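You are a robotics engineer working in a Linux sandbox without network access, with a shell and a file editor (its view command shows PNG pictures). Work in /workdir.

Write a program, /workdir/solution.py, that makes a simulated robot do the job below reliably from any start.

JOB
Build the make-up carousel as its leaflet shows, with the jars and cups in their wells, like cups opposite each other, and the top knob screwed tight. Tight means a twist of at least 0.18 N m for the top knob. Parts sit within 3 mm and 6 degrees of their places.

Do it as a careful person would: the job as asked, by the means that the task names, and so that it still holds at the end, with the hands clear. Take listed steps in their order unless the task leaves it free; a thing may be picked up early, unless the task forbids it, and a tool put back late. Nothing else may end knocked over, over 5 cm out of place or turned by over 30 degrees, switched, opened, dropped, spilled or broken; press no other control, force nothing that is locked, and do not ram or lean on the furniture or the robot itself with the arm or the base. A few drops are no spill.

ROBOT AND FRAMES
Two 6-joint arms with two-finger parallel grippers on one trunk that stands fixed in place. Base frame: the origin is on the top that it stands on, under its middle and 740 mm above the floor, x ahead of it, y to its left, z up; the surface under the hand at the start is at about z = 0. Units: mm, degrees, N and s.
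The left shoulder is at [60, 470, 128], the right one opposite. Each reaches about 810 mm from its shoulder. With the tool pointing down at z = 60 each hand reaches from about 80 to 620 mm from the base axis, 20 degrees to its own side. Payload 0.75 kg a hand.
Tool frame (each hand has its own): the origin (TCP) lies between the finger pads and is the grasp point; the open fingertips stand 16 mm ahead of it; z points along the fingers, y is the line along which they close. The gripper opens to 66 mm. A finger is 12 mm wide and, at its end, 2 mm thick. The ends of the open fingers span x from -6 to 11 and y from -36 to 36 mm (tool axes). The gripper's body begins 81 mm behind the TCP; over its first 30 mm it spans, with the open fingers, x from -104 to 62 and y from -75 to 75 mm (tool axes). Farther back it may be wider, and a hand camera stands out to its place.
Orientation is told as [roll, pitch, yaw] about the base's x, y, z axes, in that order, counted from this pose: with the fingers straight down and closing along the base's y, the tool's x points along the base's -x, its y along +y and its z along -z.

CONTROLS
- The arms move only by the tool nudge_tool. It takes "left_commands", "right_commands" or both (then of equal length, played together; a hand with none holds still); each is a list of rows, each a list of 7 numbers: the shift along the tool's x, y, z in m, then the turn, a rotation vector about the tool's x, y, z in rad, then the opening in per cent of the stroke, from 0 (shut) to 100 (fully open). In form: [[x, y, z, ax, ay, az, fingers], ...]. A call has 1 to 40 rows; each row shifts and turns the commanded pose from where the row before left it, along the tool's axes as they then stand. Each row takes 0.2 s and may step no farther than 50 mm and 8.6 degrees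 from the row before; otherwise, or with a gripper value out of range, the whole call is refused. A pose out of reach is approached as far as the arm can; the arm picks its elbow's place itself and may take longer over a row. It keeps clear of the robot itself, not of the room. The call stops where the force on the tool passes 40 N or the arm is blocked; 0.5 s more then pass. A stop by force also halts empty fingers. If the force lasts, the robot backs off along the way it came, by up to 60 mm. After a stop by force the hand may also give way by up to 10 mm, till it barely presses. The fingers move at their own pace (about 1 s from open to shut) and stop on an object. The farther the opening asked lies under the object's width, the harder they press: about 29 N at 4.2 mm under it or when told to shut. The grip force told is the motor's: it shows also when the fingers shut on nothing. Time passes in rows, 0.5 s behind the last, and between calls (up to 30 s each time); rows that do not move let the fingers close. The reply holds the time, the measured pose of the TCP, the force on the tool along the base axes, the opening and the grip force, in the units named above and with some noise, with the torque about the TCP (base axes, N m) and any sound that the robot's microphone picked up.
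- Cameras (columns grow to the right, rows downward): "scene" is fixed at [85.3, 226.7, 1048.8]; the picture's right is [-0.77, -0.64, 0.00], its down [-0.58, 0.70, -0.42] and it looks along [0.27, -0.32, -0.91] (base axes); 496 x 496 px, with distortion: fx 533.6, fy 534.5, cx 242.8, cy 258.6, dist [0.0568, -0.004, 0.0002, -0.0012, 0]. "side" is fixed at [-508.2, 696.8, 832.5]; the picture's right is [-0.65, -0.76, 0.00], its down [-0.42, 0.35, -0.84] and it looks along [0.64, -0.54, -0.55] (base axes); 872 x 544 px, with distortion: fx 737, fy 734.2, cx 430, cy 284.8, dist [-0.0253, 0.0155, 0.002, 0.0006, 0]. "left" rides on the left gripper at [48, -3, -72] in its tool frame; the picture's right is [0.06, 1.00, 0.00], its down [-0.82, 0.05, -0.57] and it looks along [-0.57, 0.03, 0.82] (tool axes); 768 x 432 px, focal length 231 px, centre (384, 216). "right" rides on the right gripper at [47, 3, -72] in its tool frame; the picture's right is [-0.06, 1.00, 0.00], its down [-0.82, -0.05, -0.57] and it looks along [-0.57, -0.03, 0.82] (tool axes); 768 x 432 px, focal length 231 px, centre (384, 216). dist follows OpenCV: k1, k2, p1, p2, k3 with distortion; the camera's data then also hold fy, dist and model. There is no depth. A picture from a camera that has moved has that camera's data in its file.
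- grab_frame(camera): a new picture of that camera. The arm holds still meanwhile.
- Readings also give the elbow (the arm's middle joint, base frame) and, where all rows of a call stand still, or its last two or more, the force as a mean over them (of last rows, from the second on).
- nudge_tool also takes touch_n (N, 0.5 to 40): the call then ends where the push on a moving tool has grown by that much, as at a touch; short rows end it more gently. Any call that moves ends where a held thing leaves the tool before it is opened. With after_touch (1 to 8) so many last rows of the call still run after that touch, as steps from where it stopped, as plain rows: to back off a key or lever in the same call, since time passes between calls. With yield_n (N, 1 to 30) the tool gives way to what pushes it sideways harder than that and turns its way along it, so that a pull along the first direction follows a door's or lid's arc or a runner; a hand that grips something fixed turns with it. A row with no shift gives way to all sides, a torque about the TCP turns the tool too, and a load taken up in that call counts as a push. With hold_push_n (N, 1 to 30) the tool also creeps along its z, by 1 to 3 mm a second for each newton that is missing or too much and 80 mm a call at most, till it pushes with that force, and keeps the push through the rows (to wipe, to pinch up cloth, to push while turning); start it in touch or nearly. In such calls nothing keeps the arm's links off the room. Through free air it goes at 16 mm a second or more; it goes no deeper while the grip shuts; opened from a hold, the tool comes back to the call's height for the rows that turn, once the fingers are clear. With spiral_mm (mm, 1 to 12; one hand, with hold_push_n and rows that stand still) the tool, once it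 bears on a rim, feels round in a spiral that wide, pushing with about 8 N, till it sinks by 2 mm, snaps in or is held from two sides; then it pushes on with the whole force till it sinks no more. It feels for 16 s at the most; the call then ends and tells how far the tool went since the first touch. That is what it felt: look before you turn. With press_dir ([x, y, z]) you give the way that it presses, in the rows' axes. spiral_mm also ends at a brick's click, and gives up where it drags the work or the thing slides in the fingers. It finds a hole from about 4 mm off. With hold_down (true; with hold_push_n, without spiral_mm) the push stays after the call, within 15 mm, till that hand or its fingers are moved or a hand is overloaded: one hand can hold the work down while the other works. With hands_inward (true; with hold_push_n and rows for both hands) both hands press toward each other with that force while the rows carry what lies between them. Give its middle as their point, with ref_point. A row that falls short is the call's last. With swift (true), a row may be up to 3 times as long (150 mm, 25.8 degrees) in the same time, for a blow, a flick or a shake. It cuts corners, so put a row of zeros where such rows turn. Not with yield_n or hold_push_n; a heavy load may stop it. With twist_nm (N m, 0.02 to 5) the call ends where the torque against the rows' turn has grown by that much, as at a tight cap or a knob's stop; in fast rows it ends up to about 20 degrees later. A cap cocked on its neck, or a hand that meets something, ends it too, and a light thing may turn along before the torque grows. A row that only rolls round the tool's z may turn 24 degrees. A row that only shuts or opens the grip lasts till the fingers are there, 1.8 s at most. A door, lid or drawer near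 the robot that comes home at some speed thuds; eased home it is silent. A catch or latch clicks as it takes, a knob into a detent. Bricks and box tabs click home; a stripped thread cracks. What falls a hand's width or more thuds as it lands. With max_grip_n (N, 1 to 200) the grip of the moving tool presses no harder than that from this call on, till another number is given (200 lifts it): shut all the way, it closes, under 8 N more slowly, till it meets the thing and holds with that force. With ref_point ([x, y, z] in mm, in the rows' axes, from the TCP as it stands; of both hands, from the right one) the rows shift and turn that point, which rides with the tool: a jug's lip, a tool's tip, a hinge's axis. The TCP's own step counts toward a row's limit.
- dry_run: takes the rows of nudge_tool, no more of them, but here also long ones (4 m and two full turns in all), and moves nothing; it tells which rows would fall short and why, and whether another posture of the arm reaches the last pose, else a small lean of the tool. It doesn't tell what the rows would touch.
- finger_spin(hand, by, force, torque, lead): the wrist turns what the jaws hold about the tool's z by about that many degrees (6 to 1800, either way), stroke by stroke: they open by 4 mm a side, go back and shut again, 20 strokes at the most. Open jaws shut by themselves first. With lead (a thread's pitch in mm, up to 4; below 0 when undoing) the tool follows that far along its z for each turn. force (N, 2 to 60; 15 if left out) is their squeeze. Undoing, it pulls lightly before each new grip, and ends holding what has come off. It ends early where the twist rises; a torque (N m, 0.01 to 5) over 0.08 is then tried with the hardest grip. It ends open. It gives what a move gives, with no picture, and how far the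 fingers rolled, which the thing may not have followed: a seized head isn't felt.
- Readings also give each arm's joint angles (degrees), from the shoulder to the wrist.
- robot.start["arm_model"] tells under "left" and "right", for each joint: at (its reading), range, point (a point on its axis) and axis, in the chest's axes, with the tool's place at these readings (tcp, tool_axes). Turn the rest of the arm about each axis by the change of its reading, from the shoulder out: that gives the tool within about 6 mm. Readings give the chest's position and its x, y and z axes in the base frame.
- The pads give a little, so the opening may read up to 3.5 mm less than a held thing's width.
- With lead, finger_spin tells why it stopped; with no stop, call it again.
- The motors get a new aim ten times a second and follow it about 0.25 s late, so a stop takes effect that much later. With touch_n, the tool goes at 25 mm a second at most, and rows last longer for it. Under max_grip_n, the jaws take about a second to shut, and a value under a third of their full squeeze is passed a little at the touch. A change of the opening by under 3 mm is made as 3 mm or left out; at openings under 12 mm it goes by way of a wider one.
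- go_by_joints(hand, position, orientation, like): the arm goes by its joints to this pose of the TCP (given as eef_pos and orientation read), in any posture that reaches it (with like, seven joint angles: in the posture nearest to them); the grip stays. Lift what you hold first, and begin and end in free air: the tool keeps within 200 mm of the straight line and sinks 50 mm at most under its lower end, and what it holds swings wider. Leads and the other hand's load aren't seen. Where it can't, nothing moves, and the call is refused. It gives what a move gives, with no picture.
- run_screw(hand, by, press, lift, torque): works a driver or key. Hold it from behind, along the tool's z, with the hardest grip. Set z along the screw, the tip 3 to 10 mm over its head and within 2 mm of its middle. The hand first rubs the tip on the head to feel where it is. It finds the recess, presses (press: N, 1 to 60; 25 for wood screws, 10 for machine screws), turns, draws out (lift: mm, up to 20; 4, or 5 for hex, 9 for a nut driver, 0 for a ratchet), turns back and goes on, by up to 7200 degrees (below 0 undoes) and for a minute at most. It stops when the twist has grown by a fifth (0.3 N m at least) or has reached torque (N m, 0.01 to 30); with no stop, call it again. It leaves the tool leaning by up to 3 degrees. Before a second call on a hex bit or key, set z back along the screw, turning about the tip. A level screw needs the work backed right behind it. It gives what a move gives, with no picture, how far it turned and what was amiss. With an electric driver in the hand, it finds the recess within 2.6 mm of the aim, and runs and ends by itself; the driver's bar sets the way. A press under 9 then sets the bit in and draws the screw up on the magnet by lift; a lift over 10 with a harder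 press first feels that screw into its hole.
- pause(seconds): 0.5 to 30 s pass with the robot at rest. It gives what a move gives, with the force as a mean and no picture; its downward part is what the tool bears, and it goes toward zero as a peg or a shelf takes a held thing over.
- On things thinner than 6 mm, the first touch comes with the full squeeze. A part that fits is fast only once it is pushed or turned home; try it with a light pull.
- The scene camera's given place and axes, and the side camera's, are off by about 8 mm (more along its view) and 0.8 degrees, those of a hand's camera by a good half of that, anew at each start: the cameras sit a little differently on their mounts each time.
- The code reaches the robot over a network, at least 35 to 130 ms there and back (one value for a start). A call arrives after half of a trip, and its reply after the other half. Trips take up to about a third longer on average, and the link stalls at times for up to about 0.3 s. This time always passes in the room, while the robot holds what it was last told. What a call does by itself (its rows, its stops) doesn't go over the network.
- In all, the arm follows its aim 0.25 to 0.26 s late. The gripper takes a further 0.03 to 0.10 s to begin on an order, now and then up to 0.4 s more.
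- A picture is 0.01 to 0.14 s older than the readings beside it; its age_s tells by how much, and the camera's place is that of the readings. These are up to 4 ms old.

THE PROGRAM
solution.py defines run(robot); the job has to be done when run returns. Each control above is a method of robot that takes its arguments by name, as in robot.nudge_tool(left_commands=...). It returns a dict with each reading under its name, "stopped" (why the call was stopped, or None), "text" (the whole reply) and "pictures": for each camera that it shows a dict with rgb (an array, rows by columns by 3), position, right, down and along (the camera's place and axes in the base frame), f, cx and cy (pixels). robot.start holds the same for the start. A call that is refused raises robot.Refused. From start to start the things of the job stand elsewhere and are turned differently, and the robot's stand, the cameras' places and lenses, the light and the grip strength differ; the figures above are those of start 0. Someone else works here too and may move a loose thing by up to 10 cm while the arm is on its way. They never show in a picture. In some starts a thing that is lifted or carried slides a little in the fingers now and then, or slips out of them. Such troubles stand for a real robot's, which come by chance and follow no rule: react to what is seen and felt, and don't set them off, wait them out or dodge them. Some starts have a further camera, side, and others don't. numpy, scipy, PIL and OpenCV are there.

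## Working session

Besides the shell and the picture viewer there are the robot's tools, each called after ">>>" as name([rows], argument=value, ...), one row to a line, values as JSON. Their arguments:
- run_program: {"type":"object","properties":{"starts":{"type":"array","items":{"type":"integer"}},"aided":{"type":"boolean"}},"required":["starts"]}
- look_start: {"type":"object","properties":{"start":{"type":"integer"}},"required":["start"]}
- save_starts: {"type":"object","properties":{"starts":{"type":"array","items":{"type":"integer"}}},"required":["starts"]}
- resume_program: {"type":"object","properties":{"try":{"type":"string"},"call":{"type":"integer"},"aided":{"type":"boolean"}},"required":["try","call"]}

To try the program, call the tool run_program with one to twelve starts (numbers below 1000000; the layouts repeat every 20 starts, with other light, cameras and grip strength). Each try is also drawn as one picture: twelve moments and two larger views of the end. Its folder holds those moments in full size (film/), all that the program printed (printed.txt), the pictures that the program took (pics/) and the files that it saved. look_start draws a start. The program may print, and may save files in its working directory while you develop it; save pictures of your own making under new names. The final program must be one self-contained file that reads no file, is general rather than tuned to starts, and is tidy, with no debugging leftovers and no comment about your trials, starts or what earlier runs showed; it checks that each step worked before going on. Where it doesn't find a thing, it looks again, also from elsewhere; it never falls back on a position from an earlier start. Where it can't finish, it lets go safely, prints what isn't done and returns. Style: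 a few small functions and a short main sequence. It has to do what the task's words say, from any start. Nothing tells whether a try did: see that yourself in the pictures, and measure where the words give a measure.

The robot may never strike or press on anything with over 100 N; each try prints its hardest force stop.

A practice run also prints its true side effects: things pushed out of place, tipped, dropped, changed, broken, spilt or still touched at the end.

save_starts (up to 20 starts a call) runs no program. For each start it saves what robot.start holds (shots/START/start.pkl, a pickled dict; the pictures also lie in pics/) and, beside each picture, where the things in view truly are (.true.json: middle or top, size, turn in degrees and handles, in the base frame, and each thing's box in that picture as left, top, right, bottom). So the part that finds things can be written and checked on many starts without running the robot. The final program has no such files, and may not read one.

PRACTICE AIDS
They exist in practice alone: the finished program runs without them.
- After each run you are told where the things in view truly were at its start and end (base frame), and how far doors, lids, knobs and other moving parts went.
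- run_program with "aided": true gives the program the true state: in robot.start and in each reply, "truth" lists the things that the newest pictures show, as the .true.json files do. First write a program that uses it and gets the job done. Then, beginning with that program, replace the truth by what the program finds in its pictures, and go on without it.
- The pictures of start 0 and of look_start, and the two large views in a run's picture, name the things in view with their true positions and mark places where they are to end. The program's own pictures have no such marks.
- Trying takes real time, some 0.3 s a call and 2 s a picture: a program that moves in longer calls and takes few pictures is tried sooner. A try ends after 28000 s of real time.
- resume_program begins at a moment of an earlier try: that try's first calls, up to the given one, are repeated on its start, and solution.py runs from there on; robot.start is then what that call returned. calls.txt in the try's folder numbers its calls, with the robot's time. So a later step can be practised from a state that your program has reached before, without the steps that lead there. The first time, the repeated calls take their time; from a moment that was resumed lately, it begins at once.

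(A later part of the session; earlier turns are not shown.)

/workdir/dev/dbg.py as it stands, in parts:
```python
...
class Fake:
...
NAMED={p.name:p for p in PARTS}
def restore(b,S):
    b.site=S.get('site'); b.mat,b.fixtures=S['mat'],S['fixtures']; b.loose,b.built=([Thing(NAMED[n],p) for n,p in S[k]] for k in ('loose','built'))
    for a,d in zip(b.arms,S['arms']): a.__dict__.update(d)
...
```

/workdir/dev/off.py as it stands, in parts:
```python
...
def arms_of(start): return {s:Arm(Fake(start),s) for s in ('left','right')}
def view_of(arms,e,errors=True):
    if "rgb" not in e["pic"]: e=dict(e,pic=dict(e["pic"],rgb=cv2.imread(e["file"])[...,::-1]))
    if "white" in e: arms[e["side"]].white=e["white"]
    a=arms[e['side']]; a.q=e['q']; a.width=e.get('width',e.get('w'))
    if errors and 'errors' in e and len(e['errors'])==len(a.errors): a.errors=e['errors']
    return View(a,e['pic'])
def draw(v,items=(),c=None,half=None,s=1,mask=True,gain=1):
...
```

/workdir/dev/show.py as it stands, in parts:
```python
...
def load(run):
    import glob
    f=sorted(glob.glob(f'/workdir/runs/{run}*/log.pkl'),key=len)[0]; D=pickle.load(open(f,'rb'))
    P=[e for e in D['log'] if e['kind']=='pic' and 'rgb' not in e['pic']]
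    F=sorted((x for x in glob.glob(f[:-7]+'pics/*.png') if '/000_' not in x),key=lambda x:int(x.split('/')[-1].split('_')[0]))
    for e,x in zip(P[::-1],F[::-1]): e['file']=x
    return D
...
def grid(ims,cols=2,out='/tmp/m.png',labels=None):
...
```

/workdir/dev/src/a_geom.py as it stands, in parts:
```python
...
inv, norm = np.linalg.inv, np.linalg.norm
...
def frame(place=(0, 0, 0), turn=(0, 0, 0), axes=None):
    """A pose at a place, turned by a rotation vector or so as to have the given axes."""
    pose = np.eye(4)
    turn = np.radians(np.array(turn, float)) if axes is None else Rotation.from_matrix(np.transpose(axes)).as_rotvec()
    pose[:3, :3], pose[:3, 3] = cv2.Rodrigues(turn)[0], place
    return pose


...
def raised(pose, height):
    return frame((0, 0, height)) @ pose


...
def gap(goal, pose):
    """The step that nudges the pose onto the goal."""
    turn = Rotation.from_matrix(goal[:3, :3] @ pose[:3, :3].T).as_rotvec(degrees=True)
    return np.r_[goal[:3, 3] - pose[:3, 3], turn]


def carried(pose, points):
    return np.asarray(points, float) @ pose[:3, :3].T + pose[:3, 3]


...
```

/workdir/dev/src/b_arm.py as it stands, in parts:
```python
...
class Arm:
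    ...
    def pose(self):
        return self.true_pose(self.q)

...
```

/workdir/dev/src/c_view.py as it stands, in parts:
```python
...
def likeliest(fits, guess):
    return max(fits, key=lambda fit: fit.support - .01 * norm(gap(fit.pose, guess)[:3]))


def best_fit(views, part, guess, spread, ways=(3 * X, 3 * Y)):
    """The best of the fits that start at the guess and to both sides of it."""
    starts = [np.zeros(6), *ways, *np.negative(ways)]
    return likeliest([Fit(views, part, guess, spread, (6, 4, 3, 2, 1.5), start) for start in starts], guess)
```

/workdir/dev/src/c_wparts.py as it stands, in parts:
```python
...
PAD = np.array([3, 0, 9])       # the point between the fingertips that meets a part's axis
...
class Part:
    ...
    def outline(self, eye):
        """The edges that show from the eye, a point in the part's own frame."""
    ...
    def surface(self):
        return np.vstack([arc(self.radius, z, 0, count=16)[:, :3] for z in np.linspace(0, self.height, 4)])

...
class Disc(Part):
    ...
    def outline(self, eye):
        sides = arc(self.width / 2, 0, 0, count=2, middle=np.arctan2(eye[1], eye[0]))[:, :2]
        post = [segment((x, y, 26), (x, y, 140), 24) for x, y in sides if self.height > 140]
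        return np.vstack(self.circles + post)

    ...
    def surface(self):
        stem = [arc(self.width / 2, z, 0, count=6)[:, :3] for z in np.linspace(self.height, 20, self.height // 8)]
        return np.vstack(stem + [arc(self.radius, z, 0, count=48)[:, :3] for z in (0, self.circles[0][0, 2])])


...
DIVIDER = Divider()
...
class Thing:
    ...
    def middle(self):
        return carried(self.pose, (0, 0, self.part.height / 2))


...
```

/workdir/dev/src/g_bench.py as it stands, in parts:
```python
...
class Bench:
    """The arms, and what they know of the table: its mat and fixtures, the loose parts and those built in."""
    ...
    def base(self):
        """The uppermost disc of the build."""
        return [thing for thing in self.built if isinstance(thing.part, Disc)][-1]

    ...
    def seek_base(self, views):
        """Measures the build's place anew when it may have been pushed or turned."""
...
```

View /tmp/m.png

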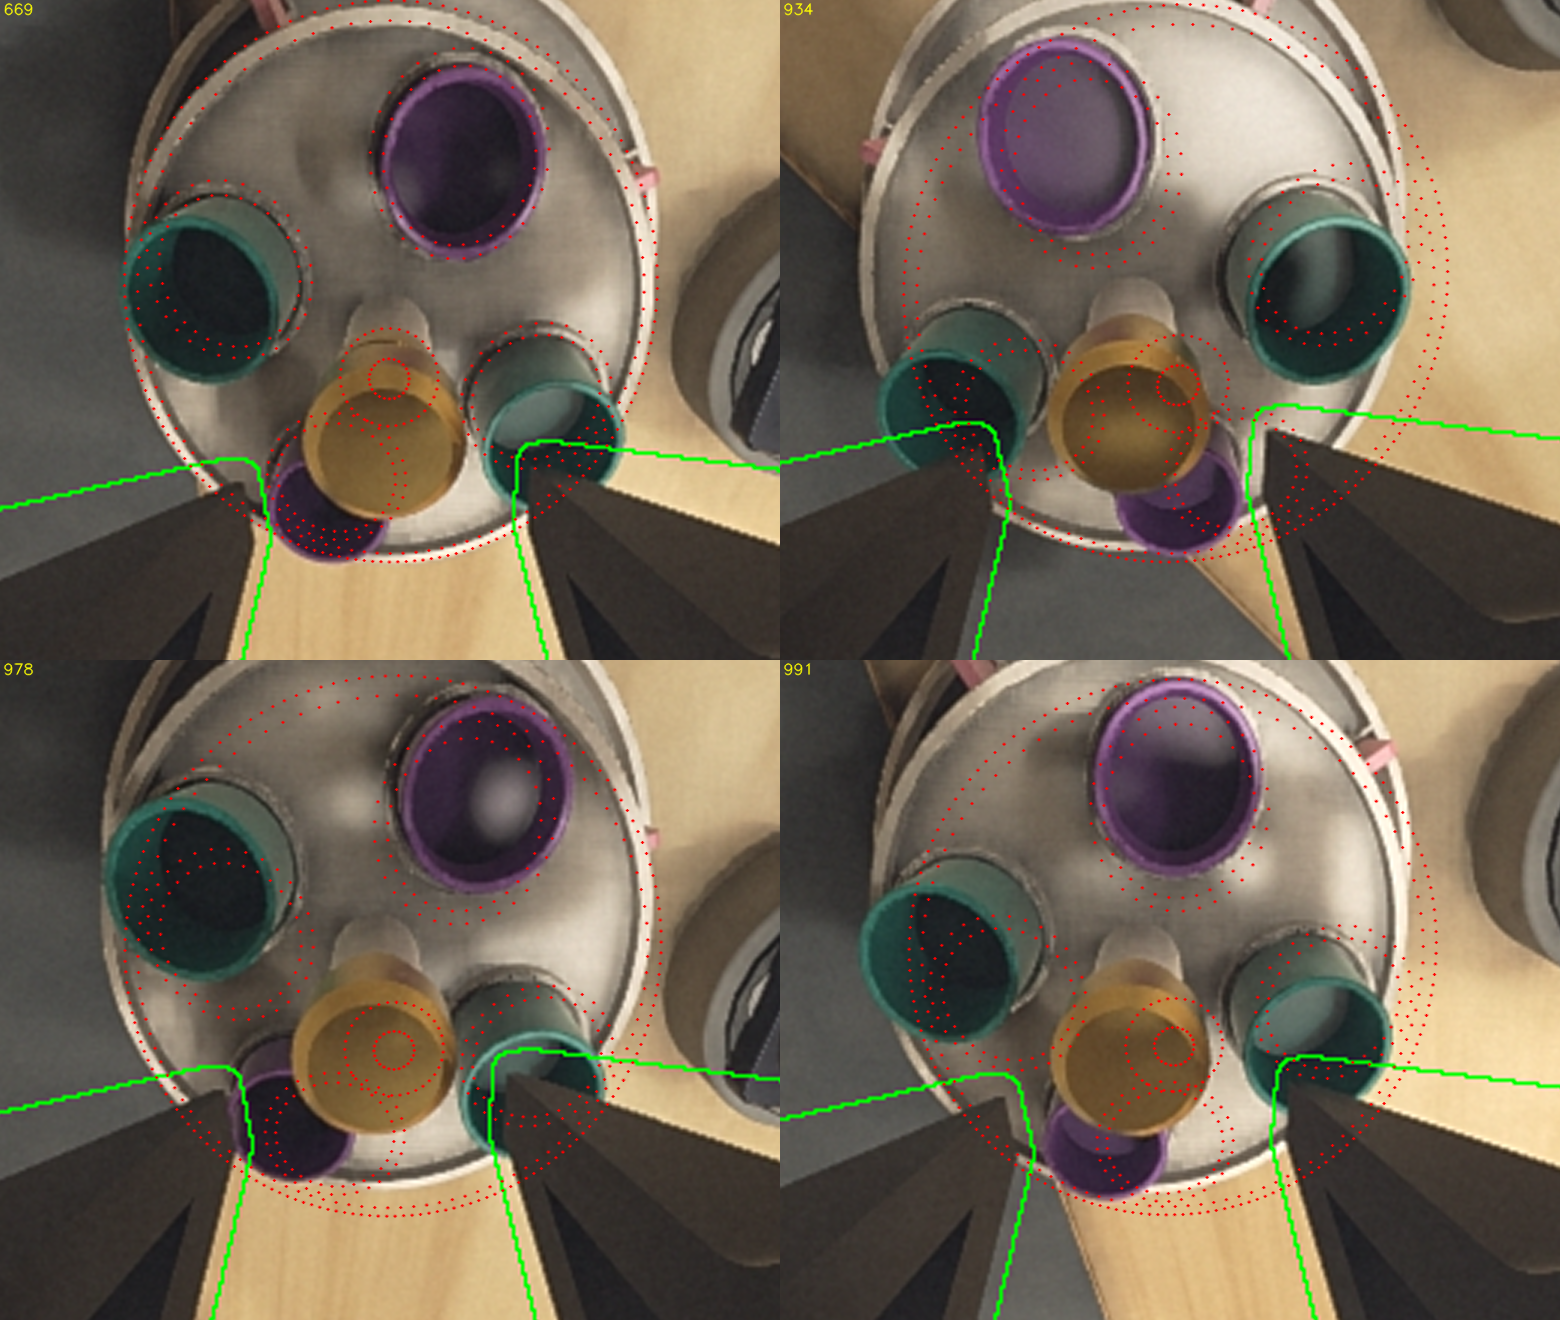

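```bash
cd /workdir/dev; cat t40.py; cat > t62.py <<'E'
"""seek_base on logged surveys"""
import sys,time
from off import *
def surveys(D):
    P=[e for e in D['log'] if e['kind']=='pic']; out=[]; cur=[]
    for e in P:
        if e['tag']=='survey' and not e['fits']: 
            cur.append(e)
            if len(cur)==14 and (out or cur[0]['call']>90): out.append(cur); cur=[]
        else: cur=[]
    return out
for run in sys.argv[1:]:
    D=load(run)
    P=[e for e in D['log'] if e['kind']=='pic']
    for S in surveys(D):
        b=Bench(Fake(D['start'])); st=[c for c in D['check'] if c['call']<=S[0]['call']][-1]; restore(b,st)
        if not b.built: continue
        A={a.side:a for a in b.arms}; V=[view_of(A,e) for e in S]
        nxt=[f for e in P if e['call']>S[-1]['call'] for f in e['fits'] if f['what']=='base' and f['part']==b.base.part.name and f['support']>.6][:1]
        p0=b.base.pose; t=time.process_time(); b.seek_base(V)
        print(run,S[0]['call'],b.base.part.name,len(b.built),'moved',gap(b.base.pose,p0),'next',nxt and gap(nxt[0]['pose'],b.base.pose),'%.2f %.2f'%(FITS[0].support,FITS[0].seen) if FITS else '','cpu %.1f'%(time.process_time()-t),flush=True)
E
python t62.py 032_start104 032_start102 032_start107 032_start108 031_start17 031_start33
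```

```text
"""offline surveys: t40.py run... ; reruns locate on every survey of the run"""
import sys,off
from off import *
G=off.__dict__; G['say']=lambda *a:None
def surveys(D):
    n=D.get('per',12); n0=n+12
    E=[e for e in D['log'] if e['kind']=='pic']; out=[]; cur=[]
    for e in E:
        if e['tag']=='survey' and (not cur or e['call']-cur[-1]['call']<16): cur.append(e)
        else:
            if cur: out.append(cur)
            cur=[e] if e['tag']=='survey' else []
    if cur: out.append(cur)
    res=[out[0][:n0]]; out[0]=out[0][n0:]
    return res+[s[i:i+n] for s in out for i in range(0,len(s),n)]
def short(t): return '%s(%d,%d,%.0f%s)'%(t.part.name.split()[-1 if t.part in(KNOB,SLEEVE,FOOT,RING,JAR) else 0][:3],*t.pose[:3,3],'/%d'%tilt(t.pose) if tilt(t.pose)>1 else '')
def setup(run,k,n=24):
    D=load(run); A=arms_of(D['start']); S=surveys(D)[k][:n]
    white={e['side']:e['white'] for e in D['log'] if e['kind']=='pic'}
    V=[view_of(A,dict(e,white=white[e['side']])) for e in S]
    c=[c for c in D['check'] if c['call']<=S[0]['call']][-1]; mat=[c['mat'] for c in D['check'] if c['mat'] is not None]
    b=Bench(Fake(D['start'])); b.arms=list(A.values()); b.mat=find_mat(V) if k==0 or not mat else mat[0]; b.fixtures=fixtures(b.mat); b.built=[Thing(NAMED[n],p) for n,p in c['built']]
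    return D,V,b
if __name__=='__main__':
  for a in sys.argv[1:]:
    run,ks=a.split(':')
    for k in map(int,ks.split(',')):
        D,V,b=setup(run,k,99); t=time.time()
        if b.built: p=b.base.pose; b.seek_base(V); print('  base',gap(b.base.pose,p),round(time.time()-t))
        F=locate(V,b.mat,b.fixtures,b.built); print(run,k,len(V),*b.mat,round(time.time()-t),'s',len(F),*map(short,F[len(b.built):]),flush=True)
032_start104 943 small tier 19 moved [0. 0. 0. 0. 0. 0.] next [ 3.8  0.  -0.3 -0.1  0.  -2.3] 0.41 0.96 cpu 0.8
032_start104 1000 small tier 19 moved [0. 0. 0. 0. 0. 0.] next [ 3.8  0.  -0.3 -0.1  0.  -2.3] 0.13 0.84 cpu 0.9
032_start104 1054 small tier 19 moved [0. 0. 0. 0. 0. 0.] next [ 3.8  0.  -0.3 -0.1  0.  -2.3] 0.14 0.84 cpu 0.4
032_start104 1111 small tier 19 moved [0. 0. 0. 0. 0. 0.] next [ 3.8  0.  -0.3 -0.1  0.  -2.3] 0.43 0.94 cpu 0.7
032_start104 1168 small tier 19 moved [0. 0. 0. 0. 0. 0.] next [ 3.8  0.  -0.3 -0.1  0.  -2.3] 0.41 0.95 cpu 0.7
032_start104 1231 small tier 19 moved [0. 0. 0. 0. 0. 0.] next [ 3.8  0.  -0.3 -0.1  0.  -2.3] 0.38 0.95 cpu 0.9
032_start104 1276 small tier 19 moved [0. 0. 0. 0. 0. 0.] next [ 3.6 -1.1 -0.2 -0.   0.  -6.9] 0.39 0.95 cpu 0.8
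032_start102 437 large tier 10 moved [ 0.5 -0.2  0.   0.   0.   0.7] next [ -0.   -0.3   0.1   0.1  -0.2 -90.2] 0.54 0.99 cpu 1.1
032_start107 388 large tier 9 moved [0.1 3.  0.  0.  0.  0.5] next [-0.5 -1.6 -0.   0.   0.1 89.6] 0.58 1.00 cpu 1.2
032_start107 510 large tier 11 moved [0.2 1.9 0.  0.  0.  0.5] next [ 0.1 -2.1 -0.1  0.   0.  -0.3] 0.58 0.85 cpu 1.2
032_start108 465 large tier 10 moved [ 0.6 -0.   0.   0.   0.   2.4] next [ -0.1  -0.7   0.   -0.1   0.  -89.6] 0.59 0.85 cpu 1.2
031_start17 277 large tier 3 moved [ 0.4 -0.4  0.   0.   0.   0. ] next [ 0.1  1.2 -0.7 -0.  -0.1  0.1] 0.51 0.79 cpu 1.2
031_start17 315 large tier 3 moved [ 0.4 -0.2  0.   0.   0.  -0.1] next [ 0.1  0.9 -0.7 -0.  -0.1  0.3] 0.51 0.98 cpu 0.8
031_start17 796 small tier 16 moved [0. 0. 0. 0. 0. 0.] next [-0.1 -1.1 -0.5 -0.1 -0.   0.3] 0.46 0.94 cpu 0.9
031_start17 879 small tier 18 moved [0. 0. 0. 0. 0. 0.] next [-0.7  0.6 -0.1 -0.  -0.  -0.9] 0.41 0.94 cpu 0.8
031_start33 295 large tier 6 moved [0.1 0.2 0.  0.  0.  0. ] next [ -0.3  -0.8  -0.7   0.   -0.1 -90. ] 0.50 0.88 cpu 1.2
031_start33 423 large tier 7 moved [-0.3  1.2  0.   0.   0.   0. ] next [ 1.2 -2.1 -0.5 -0.1 -0.1  3.1] 0.56 0.99 cpu 1.2
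031_start33 553 large tier 9 moved [ 0.3  1.   0.   0.   0.  44.5] next [-0.3 -1.3 -0.5  0.  -0.1 -0.1] 0.67 0.99 cpu 1.2
031_start33 685 large tier 12 moved [0. 0. 0. 0. 0. 0.] next [ 0.1  1.1 -0.3 -0.  -0.   0. ] 0.47 0.86 cpu 1.2
031_start33 723 large tier 12 moved [0. 0. 0. 0. 0. 0.] next [ 0.1  1.1 -0.3 -0.  -0.   0. ] 0.40 0.79 cpu 1.6
031_start33 761 large tier 12 moved [0. 0. 0. 0. 0. 0.] next [ 0.1  1.1 -0.3 -0.  -0.   0. ] 0.50 0.99 cpu 0.7
031_start33 828 small tier 13 moved [ 0.   0.  -0.   0.   0.   0.1] next [-0.2  0.4 -0.7  0.  -0.1 -0.2] 0.55 0.93 cpu 0.7
```

```bash
cd /workdir/dev; cat > t63.py <<'E'
"""all seat checks of some runs: tight and free fits"""
import sys,glob,os,pickle
from off import *
rows=[]
for run in sys.argv[1:]:
    try: D=load(run)
    except Exception: continue
    A=arms_of(D['start']); P=[e for e in D['log'] if e['kind']=='pic']
    for i,e in enumerate(P):
        for f in e.get('fits',[]):
            if f['what']=='seated':
                es=[x for x in P[i:i+3] if x['tag']==e['tag'] and x['call']<e['call']+7]
                V=[view_of(A,x) for x in es]; part=NAMED[f['part']]; g=f['guess']
                loc=lambda T: gap(inv(g)@T,np.eye(4))
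                tight=best_fit(V,part,g,[1.5,1.5,1,.3,.3,2])
                free=likeliest([best_fit(V,part,raised(g,h),[2,2,3,5,5,4]) for h in (0,5,10,15)],g)
                print(run,e['call'],part.name.replace(' ','_'),len(V),'tight','%.2f'%tight.support,loc(tight.pose),'free','%.2f'%free.support,loc(free.pose),flush=True)
E
python t63.py $(cd ../runs; ls -d 025* 026* 031*) > /tmp/s1.txt & python t63.py $(cd ../runs; ls -d 032*) > /tmp/s2.txt; wait; cat /tmp/s1.txt /tmp/s2.txt > /tmp/s.txt; wc -l /tmp/s.txt; sort -k6 -n /tmp/s.txt | head -40
```

```text
461 /tmp/s.txt
032_start101 304 divider 2 tight 0.41 [-0.4  1.3  1.1 -0.  -0.   0.5] free 0.52 [ 0.8 -0.2  3.3  0.1 -2.5  3.6]
026_start12 863 low_cup 2 tight 0.51 [-0.3  0.4 -0.2  0.  -0.  -0. ] free 0.51 [-0.5 -1.6  1.8 -3.9 -0.3  0. ]
032_start107 772 collar 2 tight 0.57 [ 0.3  0.  -0.7 -0.   0.   0. ] free 0.69 [ 0.6  0.4  6.3  6.2 -6.6 -0. ]
031_start17 654 spacer_sleeve 2 tight 0.58 [-0.1  1.1  0.4 -0.  -0.   0. ] free 0.59 [ 0.1  1.   2.2 -2.9  0.2  0. ]
032_start103 634 collar 2 tight 0.60 [ 0.2 -1.2 -1.2 -0.  -0.   0. ] free 0.77 [ 0.9 -1.8 -2.4 -3.8 -3.3  0. ]
026_start15 620 small_tier 2 tight 0.61 [-0.4 -0.1 -0.1 -0.2  0.1 -0.4] free 0.62 [-0.6 -0.1 -0.  -0.3  0.  -0.5]
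031_start17 851 collar 2 tight 0.62 [-0.1 -0.6 -0.9  0.  -0.   0. ] free 0.69 [-0.  -1.2 -3.  -1.9 -5.5  0. ]
026_start11 579 spacer_sleeve 3 tight 0.63 [-0.1  0.2  0.6  0.  -0.   0. ] free 0.64 [ 0.1  0.3  0.7  0.8 -1.4  0. ]
026_start22 686 spacer_sleeve 2 tight 0.63 [ 0.8  0.   0.4  0.  -0.  -0. ] free 0.70 [ 1.5  0.8  0.8  2.2 -2.6 -0. ]
026_start27 525 spacer_sleeve 2 tight 0.64 [-0.9 -0.3  0.1  0.  -0.  -0. ] free 0.69 [-0.4 -0.6  5.7  0.9 -4.1 -0. ]
026_start27 317 divider 2 tight 0.65 [-0.7 -0.3 -0.6  0.   0.1  0.4] free 0.77 [-2.9 -1.9 -0.1 -2.2  3.4  0.3]
032_start104 606 collar 3 tight 0.65 [-0.3  0.6 -0.4 -0.  -0.   0. ] free 0.65 [-1.4  0.1  0.  -2.7  7.6  0. ]
032_start110 719 spacer_sleeve 2 tight 0.65 [ 0.4 -0.1 -0.4  0.   0.   0. ] free 0.72 [ 0.4 -0.4 -2.2 -0.8  0.   0. ]
026_start15 589 spacer_sleeve 2 tight 0.66 [-0.2 -0.2  0.4  0.1 -0.   0. ] free 0.76 [ 0.2  0.4  1.   2.9 -1.8 -0. ]
026_start11 693 low_cup 2 tight 0.67 [ 0.2 -0.7 -1.   0.   0.1 -0. ] free 0.77 [-1.7 -0.9 -0.4 -0.5  4.4 -0. ]
026_start11 751 collar 2 tight 0.67 [ 1.  -1.2 -0.3  0.1  0.   0. ] free 0.70 [ 0.8 -0.9 -0.1  2.   1.2  0. ]
026_start12 675 spacer_sleeve 2 tight 0.67 [ 0.1 -0.   0.3  0.   0.  -0. ] free 0.71 [-0.9  0.2  1.8  0.8  2.1  0. ]
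031_start17 524 powder_jar 2 tight 0.67 [-0.4 -0.1  0.3  0.  -0.  -0. ] free 0.75 [-0.2 -0.1  3.2  0.2 -0.9 -0. ]
032_start105 413 powder_jar 2 tight 0.67 [ 0.1 -0.4 -0.9  0.  -0.   0. ] free 0.78 [-0.7 -0.3 -0.1  0.   0.6  0. ]
032_start105 474 spacer_sleeve 2 tight 0.67 [-0.1  0.1 -0.  -0.   0.   0. ] free 0.74 [-0.1 -0.5  1.1 -1.9 -0.7  0. ]
032_start107 564 spacer_sleeve 2 tight 0.67 [-0.4  0.2  0.8  0.  -0.   0. ] free 0.71 [ 0.1 -0.2  2.6  0.6 -2.1 -0. ]
026_start19 486 powder_jar 2 tight 0.68 [ 1.   0.2 -0.6 -0.   0.   0. ] free 0.81 [ 0.2  0.3 -3.6 -0.1  1.5  0. ]
032_start104 449 spacer_sleeve 2 tight 0.68 [-0.5  0.2  0.5 -0.  -0.1  0. ] free 0.76 [ 0.1 -0.   1.2 -1.  -2.9 -0. ]
032_start105 373 powder_jar 2 tight 0.68 [ 0.9 -0.4  1.2  0.1 -0.   0. ] free 0.72 [ 1.8 -0.2  2.   0.2 -1.3 -0. ]
032_start109 462 spacer_sleeve 2 tight 0.68 [ 0.1  0.  -0.   0.   0.  -0. ] free 0.73 [-0.3  0.1  0.2  0.3  1.7  0. ]
032_start111 347 powder_jar 2 tight 0.68 [-0.3  0.3 -0.3 -0.  -0.1  0. ] free 0.77 [ 0.3  0.3 -0.1  0.  -1.3 -0. ]
026_start27 673 low_cup 2 tight 0.69 [ 0.5  0.5 -1.3 -0.   0.1 -0. ] free 0.80 [-1.   0.  -1.6 -1.   3.3  0. ]
032_start100 339 powder_jar 2 tight 0.69 [ 0.5  0.3 -0.3 -0.   0.   0. ] free 0.80 [-0.2  0.1 -2.6 -0.7  2.6  0. ]
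032_start105 448 powder_jar 2 tight 0.69 [-0.2 -0.2 -1.1  0.  -0.1  0. ] free 0.83 [ 0.   0.5 -0.8  1.1 -1.3 -0. ]
032_start110 126 bearing_ring 3 tight 0.69 [-0.1 -0.3 -1.4  0.1 -0.1  0. ] free 0.81 [ 0.6  0.1 -2.5  3.3 -5.5 -0. ]
032_start110 635 powder_jar 2 tight 0.69 [-0.3  0.7 -0.   0.1 -0.1 -0. ] free 0.80 [ 0.7  1.1  0.4  0.8 -1.9  0. ]
032_start111 621 collar 2 tight 0.69 [ 0.2  1.2 -0.3 -0.1 -0.  -0. ] free 0.82 [ 0.1  0.5  0.3 -3.   1.1 -0. ]
025_start1 635 spacer_sleeve 1 tight 0.70 [-0.7 -0.  -0.3  0.  -0.   0. ] free 0.70 [-0.5 -0.  -1.4  0.3 -0.4  0. ]
026_start11 499 powder_jar 2 tight 0.70 [-0.6  0.6 -0.2 -0.  -0.1 -0. ] free 0.81 [ 0.6  0.6 -0.1  0.  -2.5  0. ]
032_start102 321 powder_jar 2 tight 0.70 [-0.3 -0.3 -1.3 -0.  -0.1 -0. ] free 0.84 [ 1.4 -0.6 -1.5 -0.8 -3.7 -0. ]
032_start106 613 collar 2 tight 0.70 [ 0.   0.1 -0.9 -0.  -0.  -0. ] free 0.73 [ 0.4  0.5 -2.3  1.8  1.4  0. ]
032_start111 458 spacer_sleeve 2 tight 0.70 [ 0.1  0.1  0.  -0.1 -0.   0. ] free 0.75 [ 0.3 -0.1  0.2 -0.6 -1.  -0. ]
026_start11 391 powder_jar 2 tight 0.71 [-0.6 -0.3  0.1  0.  -0.1  0. ] free 0.77 [ 0.4  0.1  0.4  0.7 -1.7  0. ]
026_start11 417 powder_jar 2 tight 0.71 [ 0.1 -0.3 -0.1  0.   0.   0. ] free 0.72 [ 0.  -0.1 -0.1  0.5  0.2  0. ]
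026_start19 515 spacer_sleeve 2 tight 0.71 [-0.1  0.7  0.4 -0.  -0.  -0. ] free 0.77 [ 0.1  0.7  0.4  0.  -0.9 -0. ]
```

```bash
cd /workdir/dev; grep -E '026_start15 (35|40|44|49)|026_start8 65|031_start4 25' /tmp/s.txt; ls ../runs | grep -E '^02[56]|^031'| tr '\n' ' '; cat > t64.py <<'E'
from off import *
D=load('032_start101'); A=arms_of(D['start']); P=[e for e in D['log'] if e['kind']=='pic' and e['call'] in (304,306)]
V=[view_of(A,e) for e in P]; g=P[0]['fits'][-1]['guess']
R=[]
for h,p in itertools.product(range(0,21,4),range(-30,31,5)):
    T=g@frame((0,0,h),(0,p,0)); f=best_fit(V,DIVIDER,T,[3,3,3,5,5,5]); R.append((f.support,h,p,gap(inv(g)@f.pose,np.eye(4)),f.pose))
R.sort(key=lambda r:-r[0])
for r in R[:8]: print(*r[:4])
T=R[0][4]
grid([draw(v,[(DIVIDER.outline(carried(inv(t),v.pose[:3,3])),t) for t in (T,g)],Thing(DIVIDER,T).middle(),(80,90),5,mask=False) for v in V],2)
E
python t64.py
```

```text
026_start15 352 powder_jar 3 tight 0.83 [ 0.2 -0.5 -1.9 -0.  -0.1 -0. ] free 0.93 [ 2.6 -0.6 -2.5 -0.3 -4.9  0. ]
026_start15 400 powder_jar 3 tight 0.73 [-0.   0.6 -1.  -0.  -0.1 -0. ] free 0.81 [ 3.   0.5 -2.5 -0.5 -6.1  0. ]
026_start15 444 powder_jar 3 tight 0.78 [ 0.3  0.2 -0.9 -0.  -0.  -0. ] free 0.85 [ 1.9  0.6 -1.9  0.5 -3.2 -0. ]
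026_start15 490 powder_jar 3 tight 0.79 [-0.2  0.8 -1.9  0.1 -0.1  0. ] free 0.92 [ 2.1  1.5 -2.9  1.6 -4.5 -0. ]
026_start8 654 low_cup 3 tight 0.83 [-0.1  0.2 -0.3  0.  -0.  -0. ] free 0.86 [ 0.1  0.5 -0.3  0.7 -0.5 -0. ]
031_start4 254 large_tier 3 tight 0.78 [-2.  -2.8  9.8 -1.  -0.5  1. ] free 0.78 [-2.  -2.8 10.1 -1.4 -0.8  1.1]
025_start1 025_start2 025_start9 026_start10 026_start11 026_start12 026_start14 026_start15 026_start17 026_start19 026_start22 026_start27 026_start33 026_start4 026_start8 031_start17 031_start33 031_start4 031_start46 0.8525641025641025 20 30 [-6.9 -2.5 19.4 -3.4 31.2  4.6]
0.6987179487179487 16 30 [-3.5 -2.4 16.3 -3.4 30.1  4.8]
0.6858974358974359 12 25 [-1.7 -2.2 15.3 -3.3 29.3  4.9]
0.6794871794871795 16 25 [-2.9 -2.2 16.4 -3.2 29.7  5. ]
0.6474358974358975 12 30 [ 1.8 -2.1 12.3 -3.7 33.4  4.3]
0.6474358974358975 16 20 [-0.1 -0.7 20.7 -1.1 21.9  3.7]
0.6474358974358975 20 25 [-0.8 -0.9 20.5 -1.5 22.6  4.1]
0.6346153846153846 20 20 [-0.9 -1.  20.4 -1.5 22.7  4.2]
```

View /tmp/m.png

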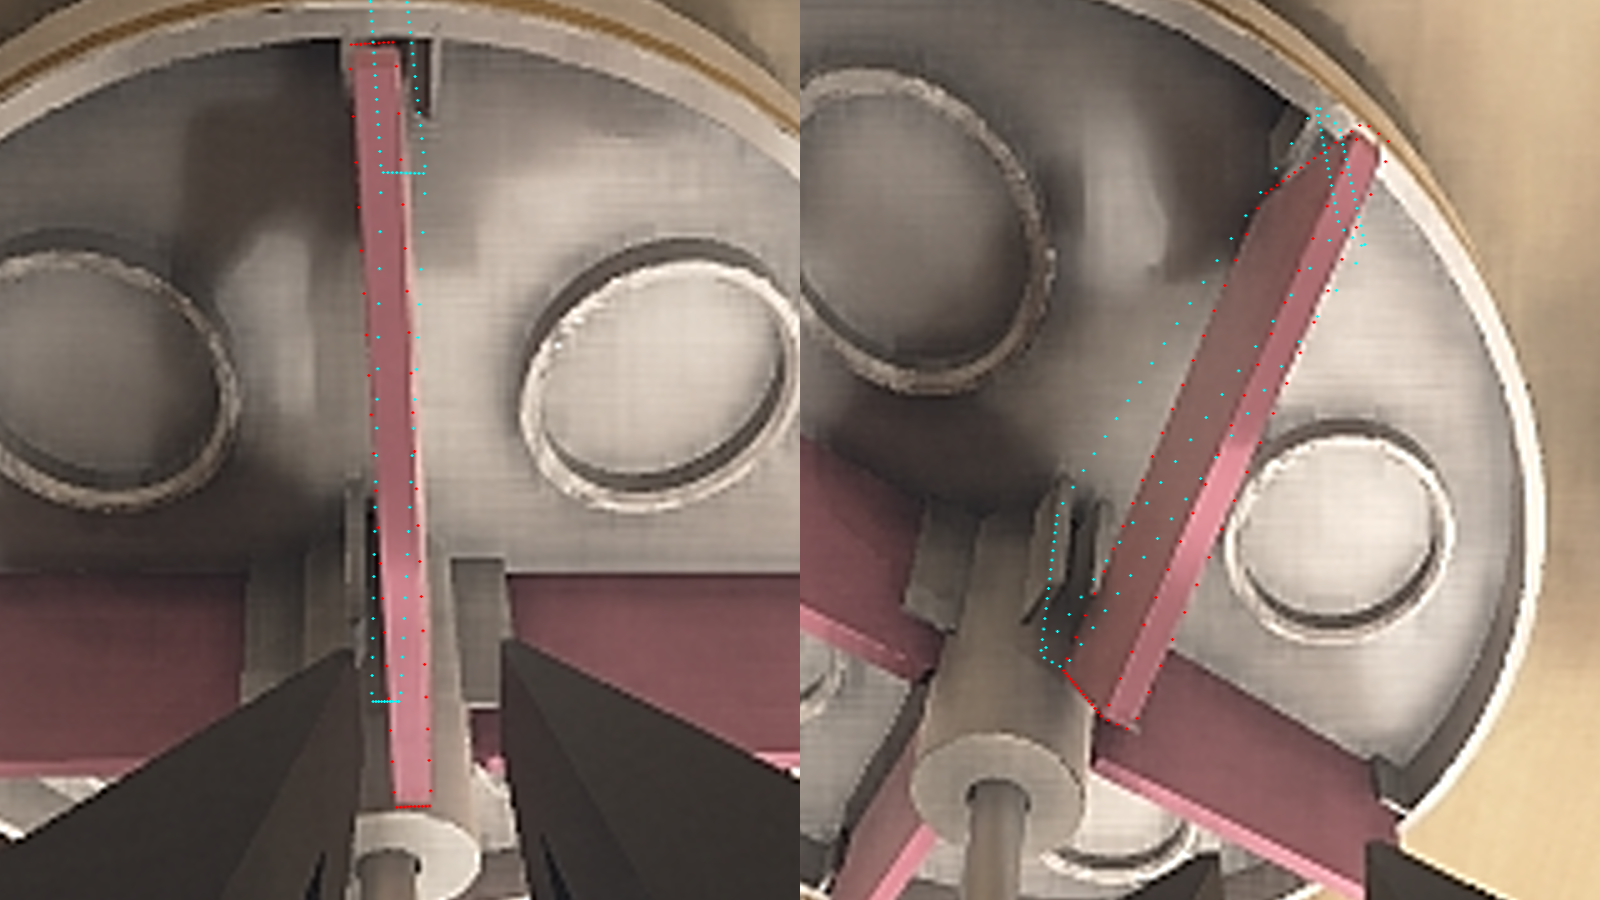

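```bash
cd /workdir/dev; cat > t64.py <<'E'
from off import *
ims=[]
for run,c in (('032_start101',290),('032_start101',248),('026_start22',231),('026_start19',186)):
    D=load(run); A=arms_of(D['start']); P=[e for e in D['log'] if e['kind']=='pic' and e['call']==c]
    V=[view_of(A,e) for e in P]; f0=P[0]['fits'][0]; g=f0['guess']; V[0].held=DIVIDER
    tool=A[P[0]['side']].pose; pad=tool@frame(PAD)
    R=[]
    for h,p in itertools.product(range(0,13,4),range(-30,31,10)):
        T=raised(pad@frame(turn=(0,p,0))@inv(pad)@g,-h); f=best_fit(V,DIVIDER,T,[2,2,2,3,3,3]); R.append((round(f.support,2),round(f.seen,2),h,p,gap(inv(g)@f.pose,np.eye(4)),f.pose))
    R.sort(key=lambda r:-r[0]); print(run,c,f0['support'])
    for r in R[:4]: print(*r[:5])
    T=R[0][5]
    ims+=[draw(v,[(DIVIDER.outline(carried(inv(t),v.pose[:3,3])),t) for t in (T,f0['pose'])],Thing(DIVIDER,T).middle(),(50,130),4,mask=False) for v in V]
grid(ims,4)
E
python t64.py
```

```text
032_start101 290 0.6346153846153846
0.98 0.52 0 -10 [  7.5   0.1   3.5  -0.2 -10.4   0.2]
0.89 0.56 4 -20 [ 10.4  -0.    2.1  -0.4 -20.8   0. ]
0.86 0.56 0 -20 [  9.2  -0.1   4.3  -0.2 -21.2  -0.1]
0.83 0.38 8 -30 [ 11.2   0.    1.   -0.4 -30.7   0.3]
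032_start101 248 0.9722222222222222
0.97 0.36 0 0 [ 2.  -0.1  1.3  0.3  1.7  0. ]
0.91 0.37 12 -30 [ 10.6  -0.1  -2.3   0.1 -30.4  -0. ]
0.82 0.56 4 -20 [  7.2  -0.5   1.1   0.  -16.8  -0.4]
0.82 0.37 8 -30 [ 10.5  -0.1   0.8   0.2 -32.5  -0.1]
026_start22 231 0.48148148148148145
0.66 0.58 0 30 [-16.3  -0.    8.5  -0.   29.6  -0.4]
0.65 0.54 8 30 [-9.8  0.6 -1.6  0.5 31.8 -1.3]
0.63 0.6 8 20 [-7.7 -3.7 -4.1  0.  22.2  1.8]
0.62 0.56 4 30 [-12.2   0.3   3.4  -0.1  29.7   1.1]
026_start19 186 0.5714285714285714
1.0 0.5 0 -10 [  4.8   0.1  -0.8   0.  -10.5  -0.1]
1.0 0.47 0 0 [ 1.1  0.  -0.9 -0.1  0.8 -0.6]
0.97 0.5 4 0 [ 0.1  0.1 -3.7  0.2 -1.4 -0.5]
0.94 0.53 0 -20 [  9.2  -0.3   0.1  -0.6 -19.8   0.5]
```

View /tmp/m.png

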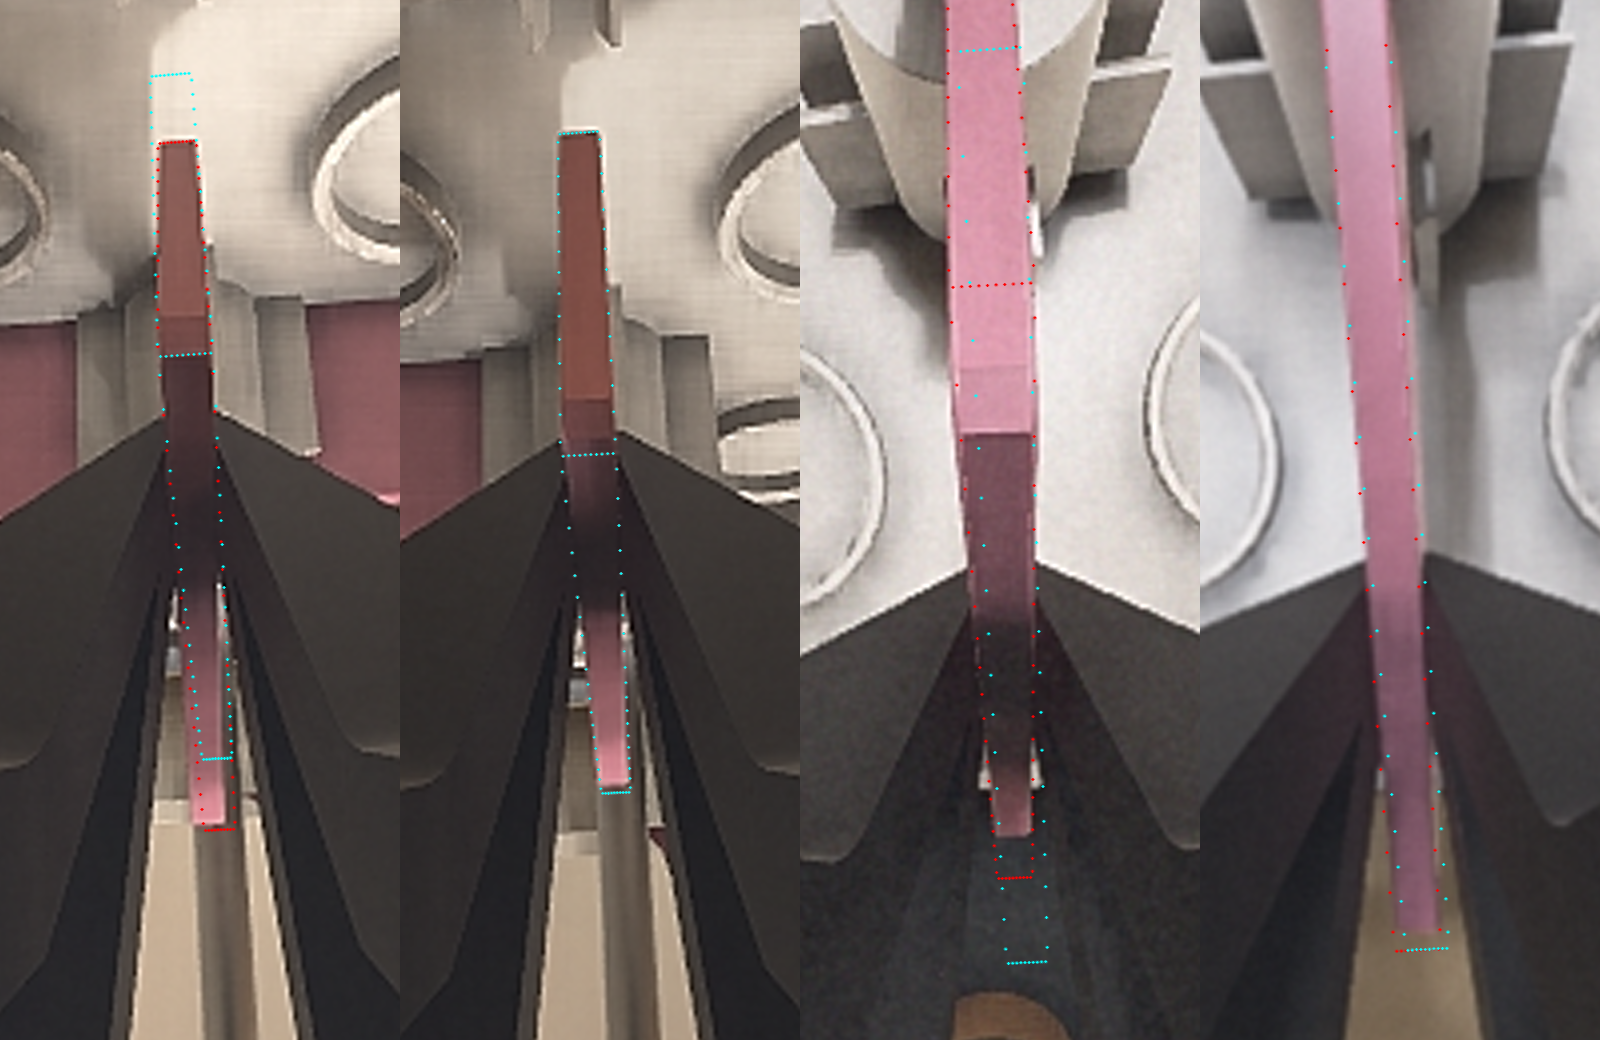

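```bash
cd /workdir/dev; cat > t63.py <<'E'
"""all seat checks of some runs: tight and free fits"""
import sys,glob,os,pickle,time
from off import *
rows=[]
for run in sys.argv[1:]:
    try: D=load(run)
    except Exception: continue
    A=arms_of(D['start']); P=[e for e in D['log'] if e['kind']=='pic']
    for i,e in enumerate(P):
        for f in e.get('fits',[]):
            if f['what']=='seated':
                es=[x for x in P[i:i+3] if x['tag']==e['tag'] and x['call']<e['call']+7][:2]
                if len(es)<2: continue
                V=[view_of(A,x) for x in es]; part=NAMED[f['part']]; g=f['guess']
                loc=lambda T: gap(inv(g)@T,np.eye(4))
                rise=lambda T: (carried(T,part.surface())-carried(g,part.surface()))[:,2].max()
                near=best_fit(V,part,g,[2,2,3,5,5,4])
                mid=best_fit(V,part,g,[2,2,1.5,3,3,4])
                print(run,e['call'],part.name.replace(' ','_'),'near','%.2f %.1f'%(near.support,rise(near.pose)),'mid','%.2f %.1f'%(mid.support,rise(mid.pose)),loc(near.pose),loc(mid.pose),flush=True)
E
python t63.py $(cd ../runs; ls -d 025* 026* 031*) > /tmp/s1.txt & python t63.py $(cd ../runs; ls -d 032*) > /tmp/s2.txt; wait; cat /tmp/s1.txt /tmp/s2.txt > /tmp/s.txt; wc -l /tmp/s.txt; sort -k6 -n -r /tmp/s.txt | head -16; echo;  sort -k9 -n -r /tmp/s.txt | head -12; echo; sort -k8 -n /tmp/s.txt | head -8
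```

```text
425 /tmp/s.txt
031_start4 254 large_tier near 0.79 12.6 mid 0.78 12.4 [-2.1 -2.8 10.1 -1.4 -0.7  1. ] [-2.1 -2.8  9.9 -1.4 -0.7  1. ]
032_start111 208 divider near 0.81 4.6 mid 0.81 3.9 [ 2.1 -0.6  1.8 -1.  -4.4  1. ] [ 1.6 -0.5  1.4 -0.8 -4.   1. ]
031_start33 189 divider near 0.93 4.5 mid 0.91 2.3 [-0.9 -0.3  1.2 -0.4  5.3 -0.2] [ 0.3 -0.4  0.  -0.6  3.5 -0.2]
026_start11 579 spacer_sleeve near 0.61 4.2 mid 0.62 1.9 [-0.   0.4  3.1 -3.6 -4.   0. ] [-0.   0.2  1.3 -2.  -2.3  0. ]
026_start10 235 divider near 0.87 4.2 mid 0.86 3.9 [0.8 0.4 1.4 0.3 4.4 0.3] [0.8 0.4 1.3 0.4 4.2 0.3]
031_start17 492 divider near 0.86 3.8 mid 0.84 0.4 [-0.7 -0.4  1.9 -0.4 -3.1  0.3] [-1.7 -0.1 -1.2 -0.1  2.6  0.5]
026_start15 400 powder_jar near 0.72 3.6 mid 0.70 0.6 [-2.9 -1.1  2.  -2.5  4.8  0. ] [ 0.9 -1.3 -0.4 -3.1 -1.9  0.1]
032_start101 262 divider near 0.88 3.1 mid 0.88 3.1 [ 1.4 -0.2  1.3 -0.  -3.   0.8] [ 1.3 -0.2  1.2 -0.  -2.9  0.8]
026_start12 863 low_cup near 0.51 3.0 mid 0.51 0.2 [-0.5 -1.6  1.8 -3.9 -0.3  0. ] [-0.   0.6 -0.1  0.6 -0.7 -0. ]
026_start11 278 divider near 0.80 3.0 mid 0.83 2.9 [ 1.7 -0.9  0.1 -1.7 -4.6 -0.1] [ 1.6 -0.8  0.  -1.5 -4.4 -0.1]
032_start101 304 divider near 0.51 2.8 mid 0.45 2.4 [-0.6  1.4  2.  -0.2  1.3  0.5] [-0.9  1.1  1.5 -0.2  1.5  0.3]
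031_start33 214 divider near 0.87 2.8 mid 0.85 0.0 [ 2.1 -0.7  0.6 -0.8 -3.5  0.3] [ 1.1 -0.5 -0.1 -0.4  0.2  0.2]
031_start17 654 spacer_sleeve near 0.59 2.8 mid 0.59 1.2 [ 0.1  1.   2.2 -2.9  0.2  0. ] [-0.2  1.   0.9 -1.2  0.5  0. ]
032_start108 522 powder_jar near 0.84 2.6 mid 0.82 1.6 [-0.   0.3  2.2 -0.3 -1.3 -0. ] [-0.2  0.5  1.4 -0.1 -0.8 -0. ]
032_start107 214 divider near 0.89 2.6 mid 0.88 2.5 [ 2.  -0.7  0.5 -0.7 -3.4  0.4] [ 1.9 -0.7  0.4 -0.6 -3.3  0.4]
032_start102 213 divider near 0.83 2.4 mid 0.82 2.2 [ 1.  -0.9  0.3 -1.7 -3.2  0.7] [ 0.9 -0.8  0.2 -1.6 -3.1  0.7]

031_start4 254 large_tier near 0.79 12.6 mid 0.78 12.4 [-2.1 -2.8 10.1 -1.4 -0.7  1. ] [-2.1 -2.8  9.9 -1.4 -0.7  1. ]
032_start111 208 divider near 0.81 4.6 mid 0.81 3.9 [ 2.1 -0.6  1.8 -1.  -4.4  1. ] [ 1.6 -0.5  1.4 -0.8 -4.   1. ]
026_start10 235 divider near 0.87 4.2 mid 0.86 3.9 [0.8 0.4 1.4 0.3 4.4 0.3] [0.8 0.4 1.3 0.4 4.2 0.3]
032_start101 262 divider near 0.88 3.1 mid 0.88 3.1 [ 1.4 -0.2  1.3 -0.  -3.   0.8] [ 1.3 -0.2  1.2 -0.  -2.9  0.8]
026_start11 278 divider near 0.80 3.0 mid 0.83 2.9 [ 1.7 -0.9  0.1 -1.7 -4.6 -0.1] [ 1.6 -0.8  0.  -1.5 -4.4 -0.1]
032_start107 214 divider near 0.89 2.6 mid 0.88 2.5 [ 2.  -0.7  0.5 -0.7 -3.4  0.4] [ 1.9 -0.7  0.4 -0.6 -3.3  0.4]
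032_start101 304 divider near 0.51 2.8 mid 0.45 2.4 [-0.6  1.4  2.  -0.2  1.3  0.5] [-0.9  1.1  1.5 -0.2  1.5  0.3]
031_start33 189 divider near 0.93 4.5 mid 0.91 2.3 [-0.9 -0.3  1.2 -0.4  5.3 -0.2] [ 0.3 -0.4  0.  -0.6  3.5 -0.2]
032_start102 213 divider near 0.83 2.4 mid 0.82 2.2 [ 1.  -0.9  0.3 -1.7 -3.2  0.7] [ 0.9 -0.8  0.2 -1.6 -3.1  0.7]
026_start33 283 divider near 0.85 2.3 mid 0.85 2.2 [ 1.2  0.   0.4 -0.1 -3.1  0.8] [ 1.1  0.   0.3 -0.  -3.   0.8]
026_start11 579 spacer_sleeve near 0.61 4.2 mid 0.62 1.9 [-0.   0.4  3.1 -3.6 -4.   0. ] [-0.   0.2  1.3 -2.  -2.3  0. ]
032_start107 564 spacer_sleeve near 0.69 2.3 mid 0.70 1.8 [ 0.1 -0.1  1.9  0.3 -2.1  0. ] [ 0.   0.   1.4  0.2 -1.8 -0. ]

032_start101 304 divider near 0.51 2.8 mid 0.45 2.4 [-0.6  1.4  2.  -0.2  1.3  0.5] [-0.9  1.1  1.5 -0.2  1.5  0.3]
026_start12 863 low_cup near 0.51 3.0 mid 0.51 0.2 [-0.5 -1.6  1.8 -3.9 -0.3  0. ] [-0.   0.6 -0.1  0.6 -0.7 -0. ]
032_start107 772 collar near 0.57 -2.0 mid 0.56 -0.9 [ 0.6  1.2 -2.9  4.3 -0.2  0. ] [ 0.5  0.7 -1.4  2.3 -0.2  0.1]
031_start17 654 spacer_sleeve near 0.59 2.8 mid 0.59 1.2 [ 0.1  1.   2.2 -2.9  0.2  0. ] [-0.2  1.   0.9 -1.2  0.5  0. ]
026_start15 620 small_tier near 0.61 0.3 mid 0.61 0.3 [-0.4 -0.1 -0.1 -0.3  0.2 -0.5] [-0.5 -0.1 -0.1 -0.3  0.2 -0.5]
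026_start11 579 spacer_sleeve near 0.61 4.2 mid 0.62 1.9 [-0.   0.4  3.1 -3.6 -4.   0. ] [-0.   0.2  1.3 -2.  -2.3  0. ]
026_start19 486 powder_jar near 0.81 -3.2 mid 0.63 -0.6 [ 0.2  0.3 -3.6 -0.1  1.5  0. ] [ 0.4  0.4 -1.   0.1  1.3 -0. ]
026_start27 525 spacer_sleeve near 0.61 1.0 mid 0.63 0.6 [-0.5 -0.1  0.3  2.6 -1.9 -0. ] [-0.7 -0.1  0.   2.  -1.4 -0. ]
```

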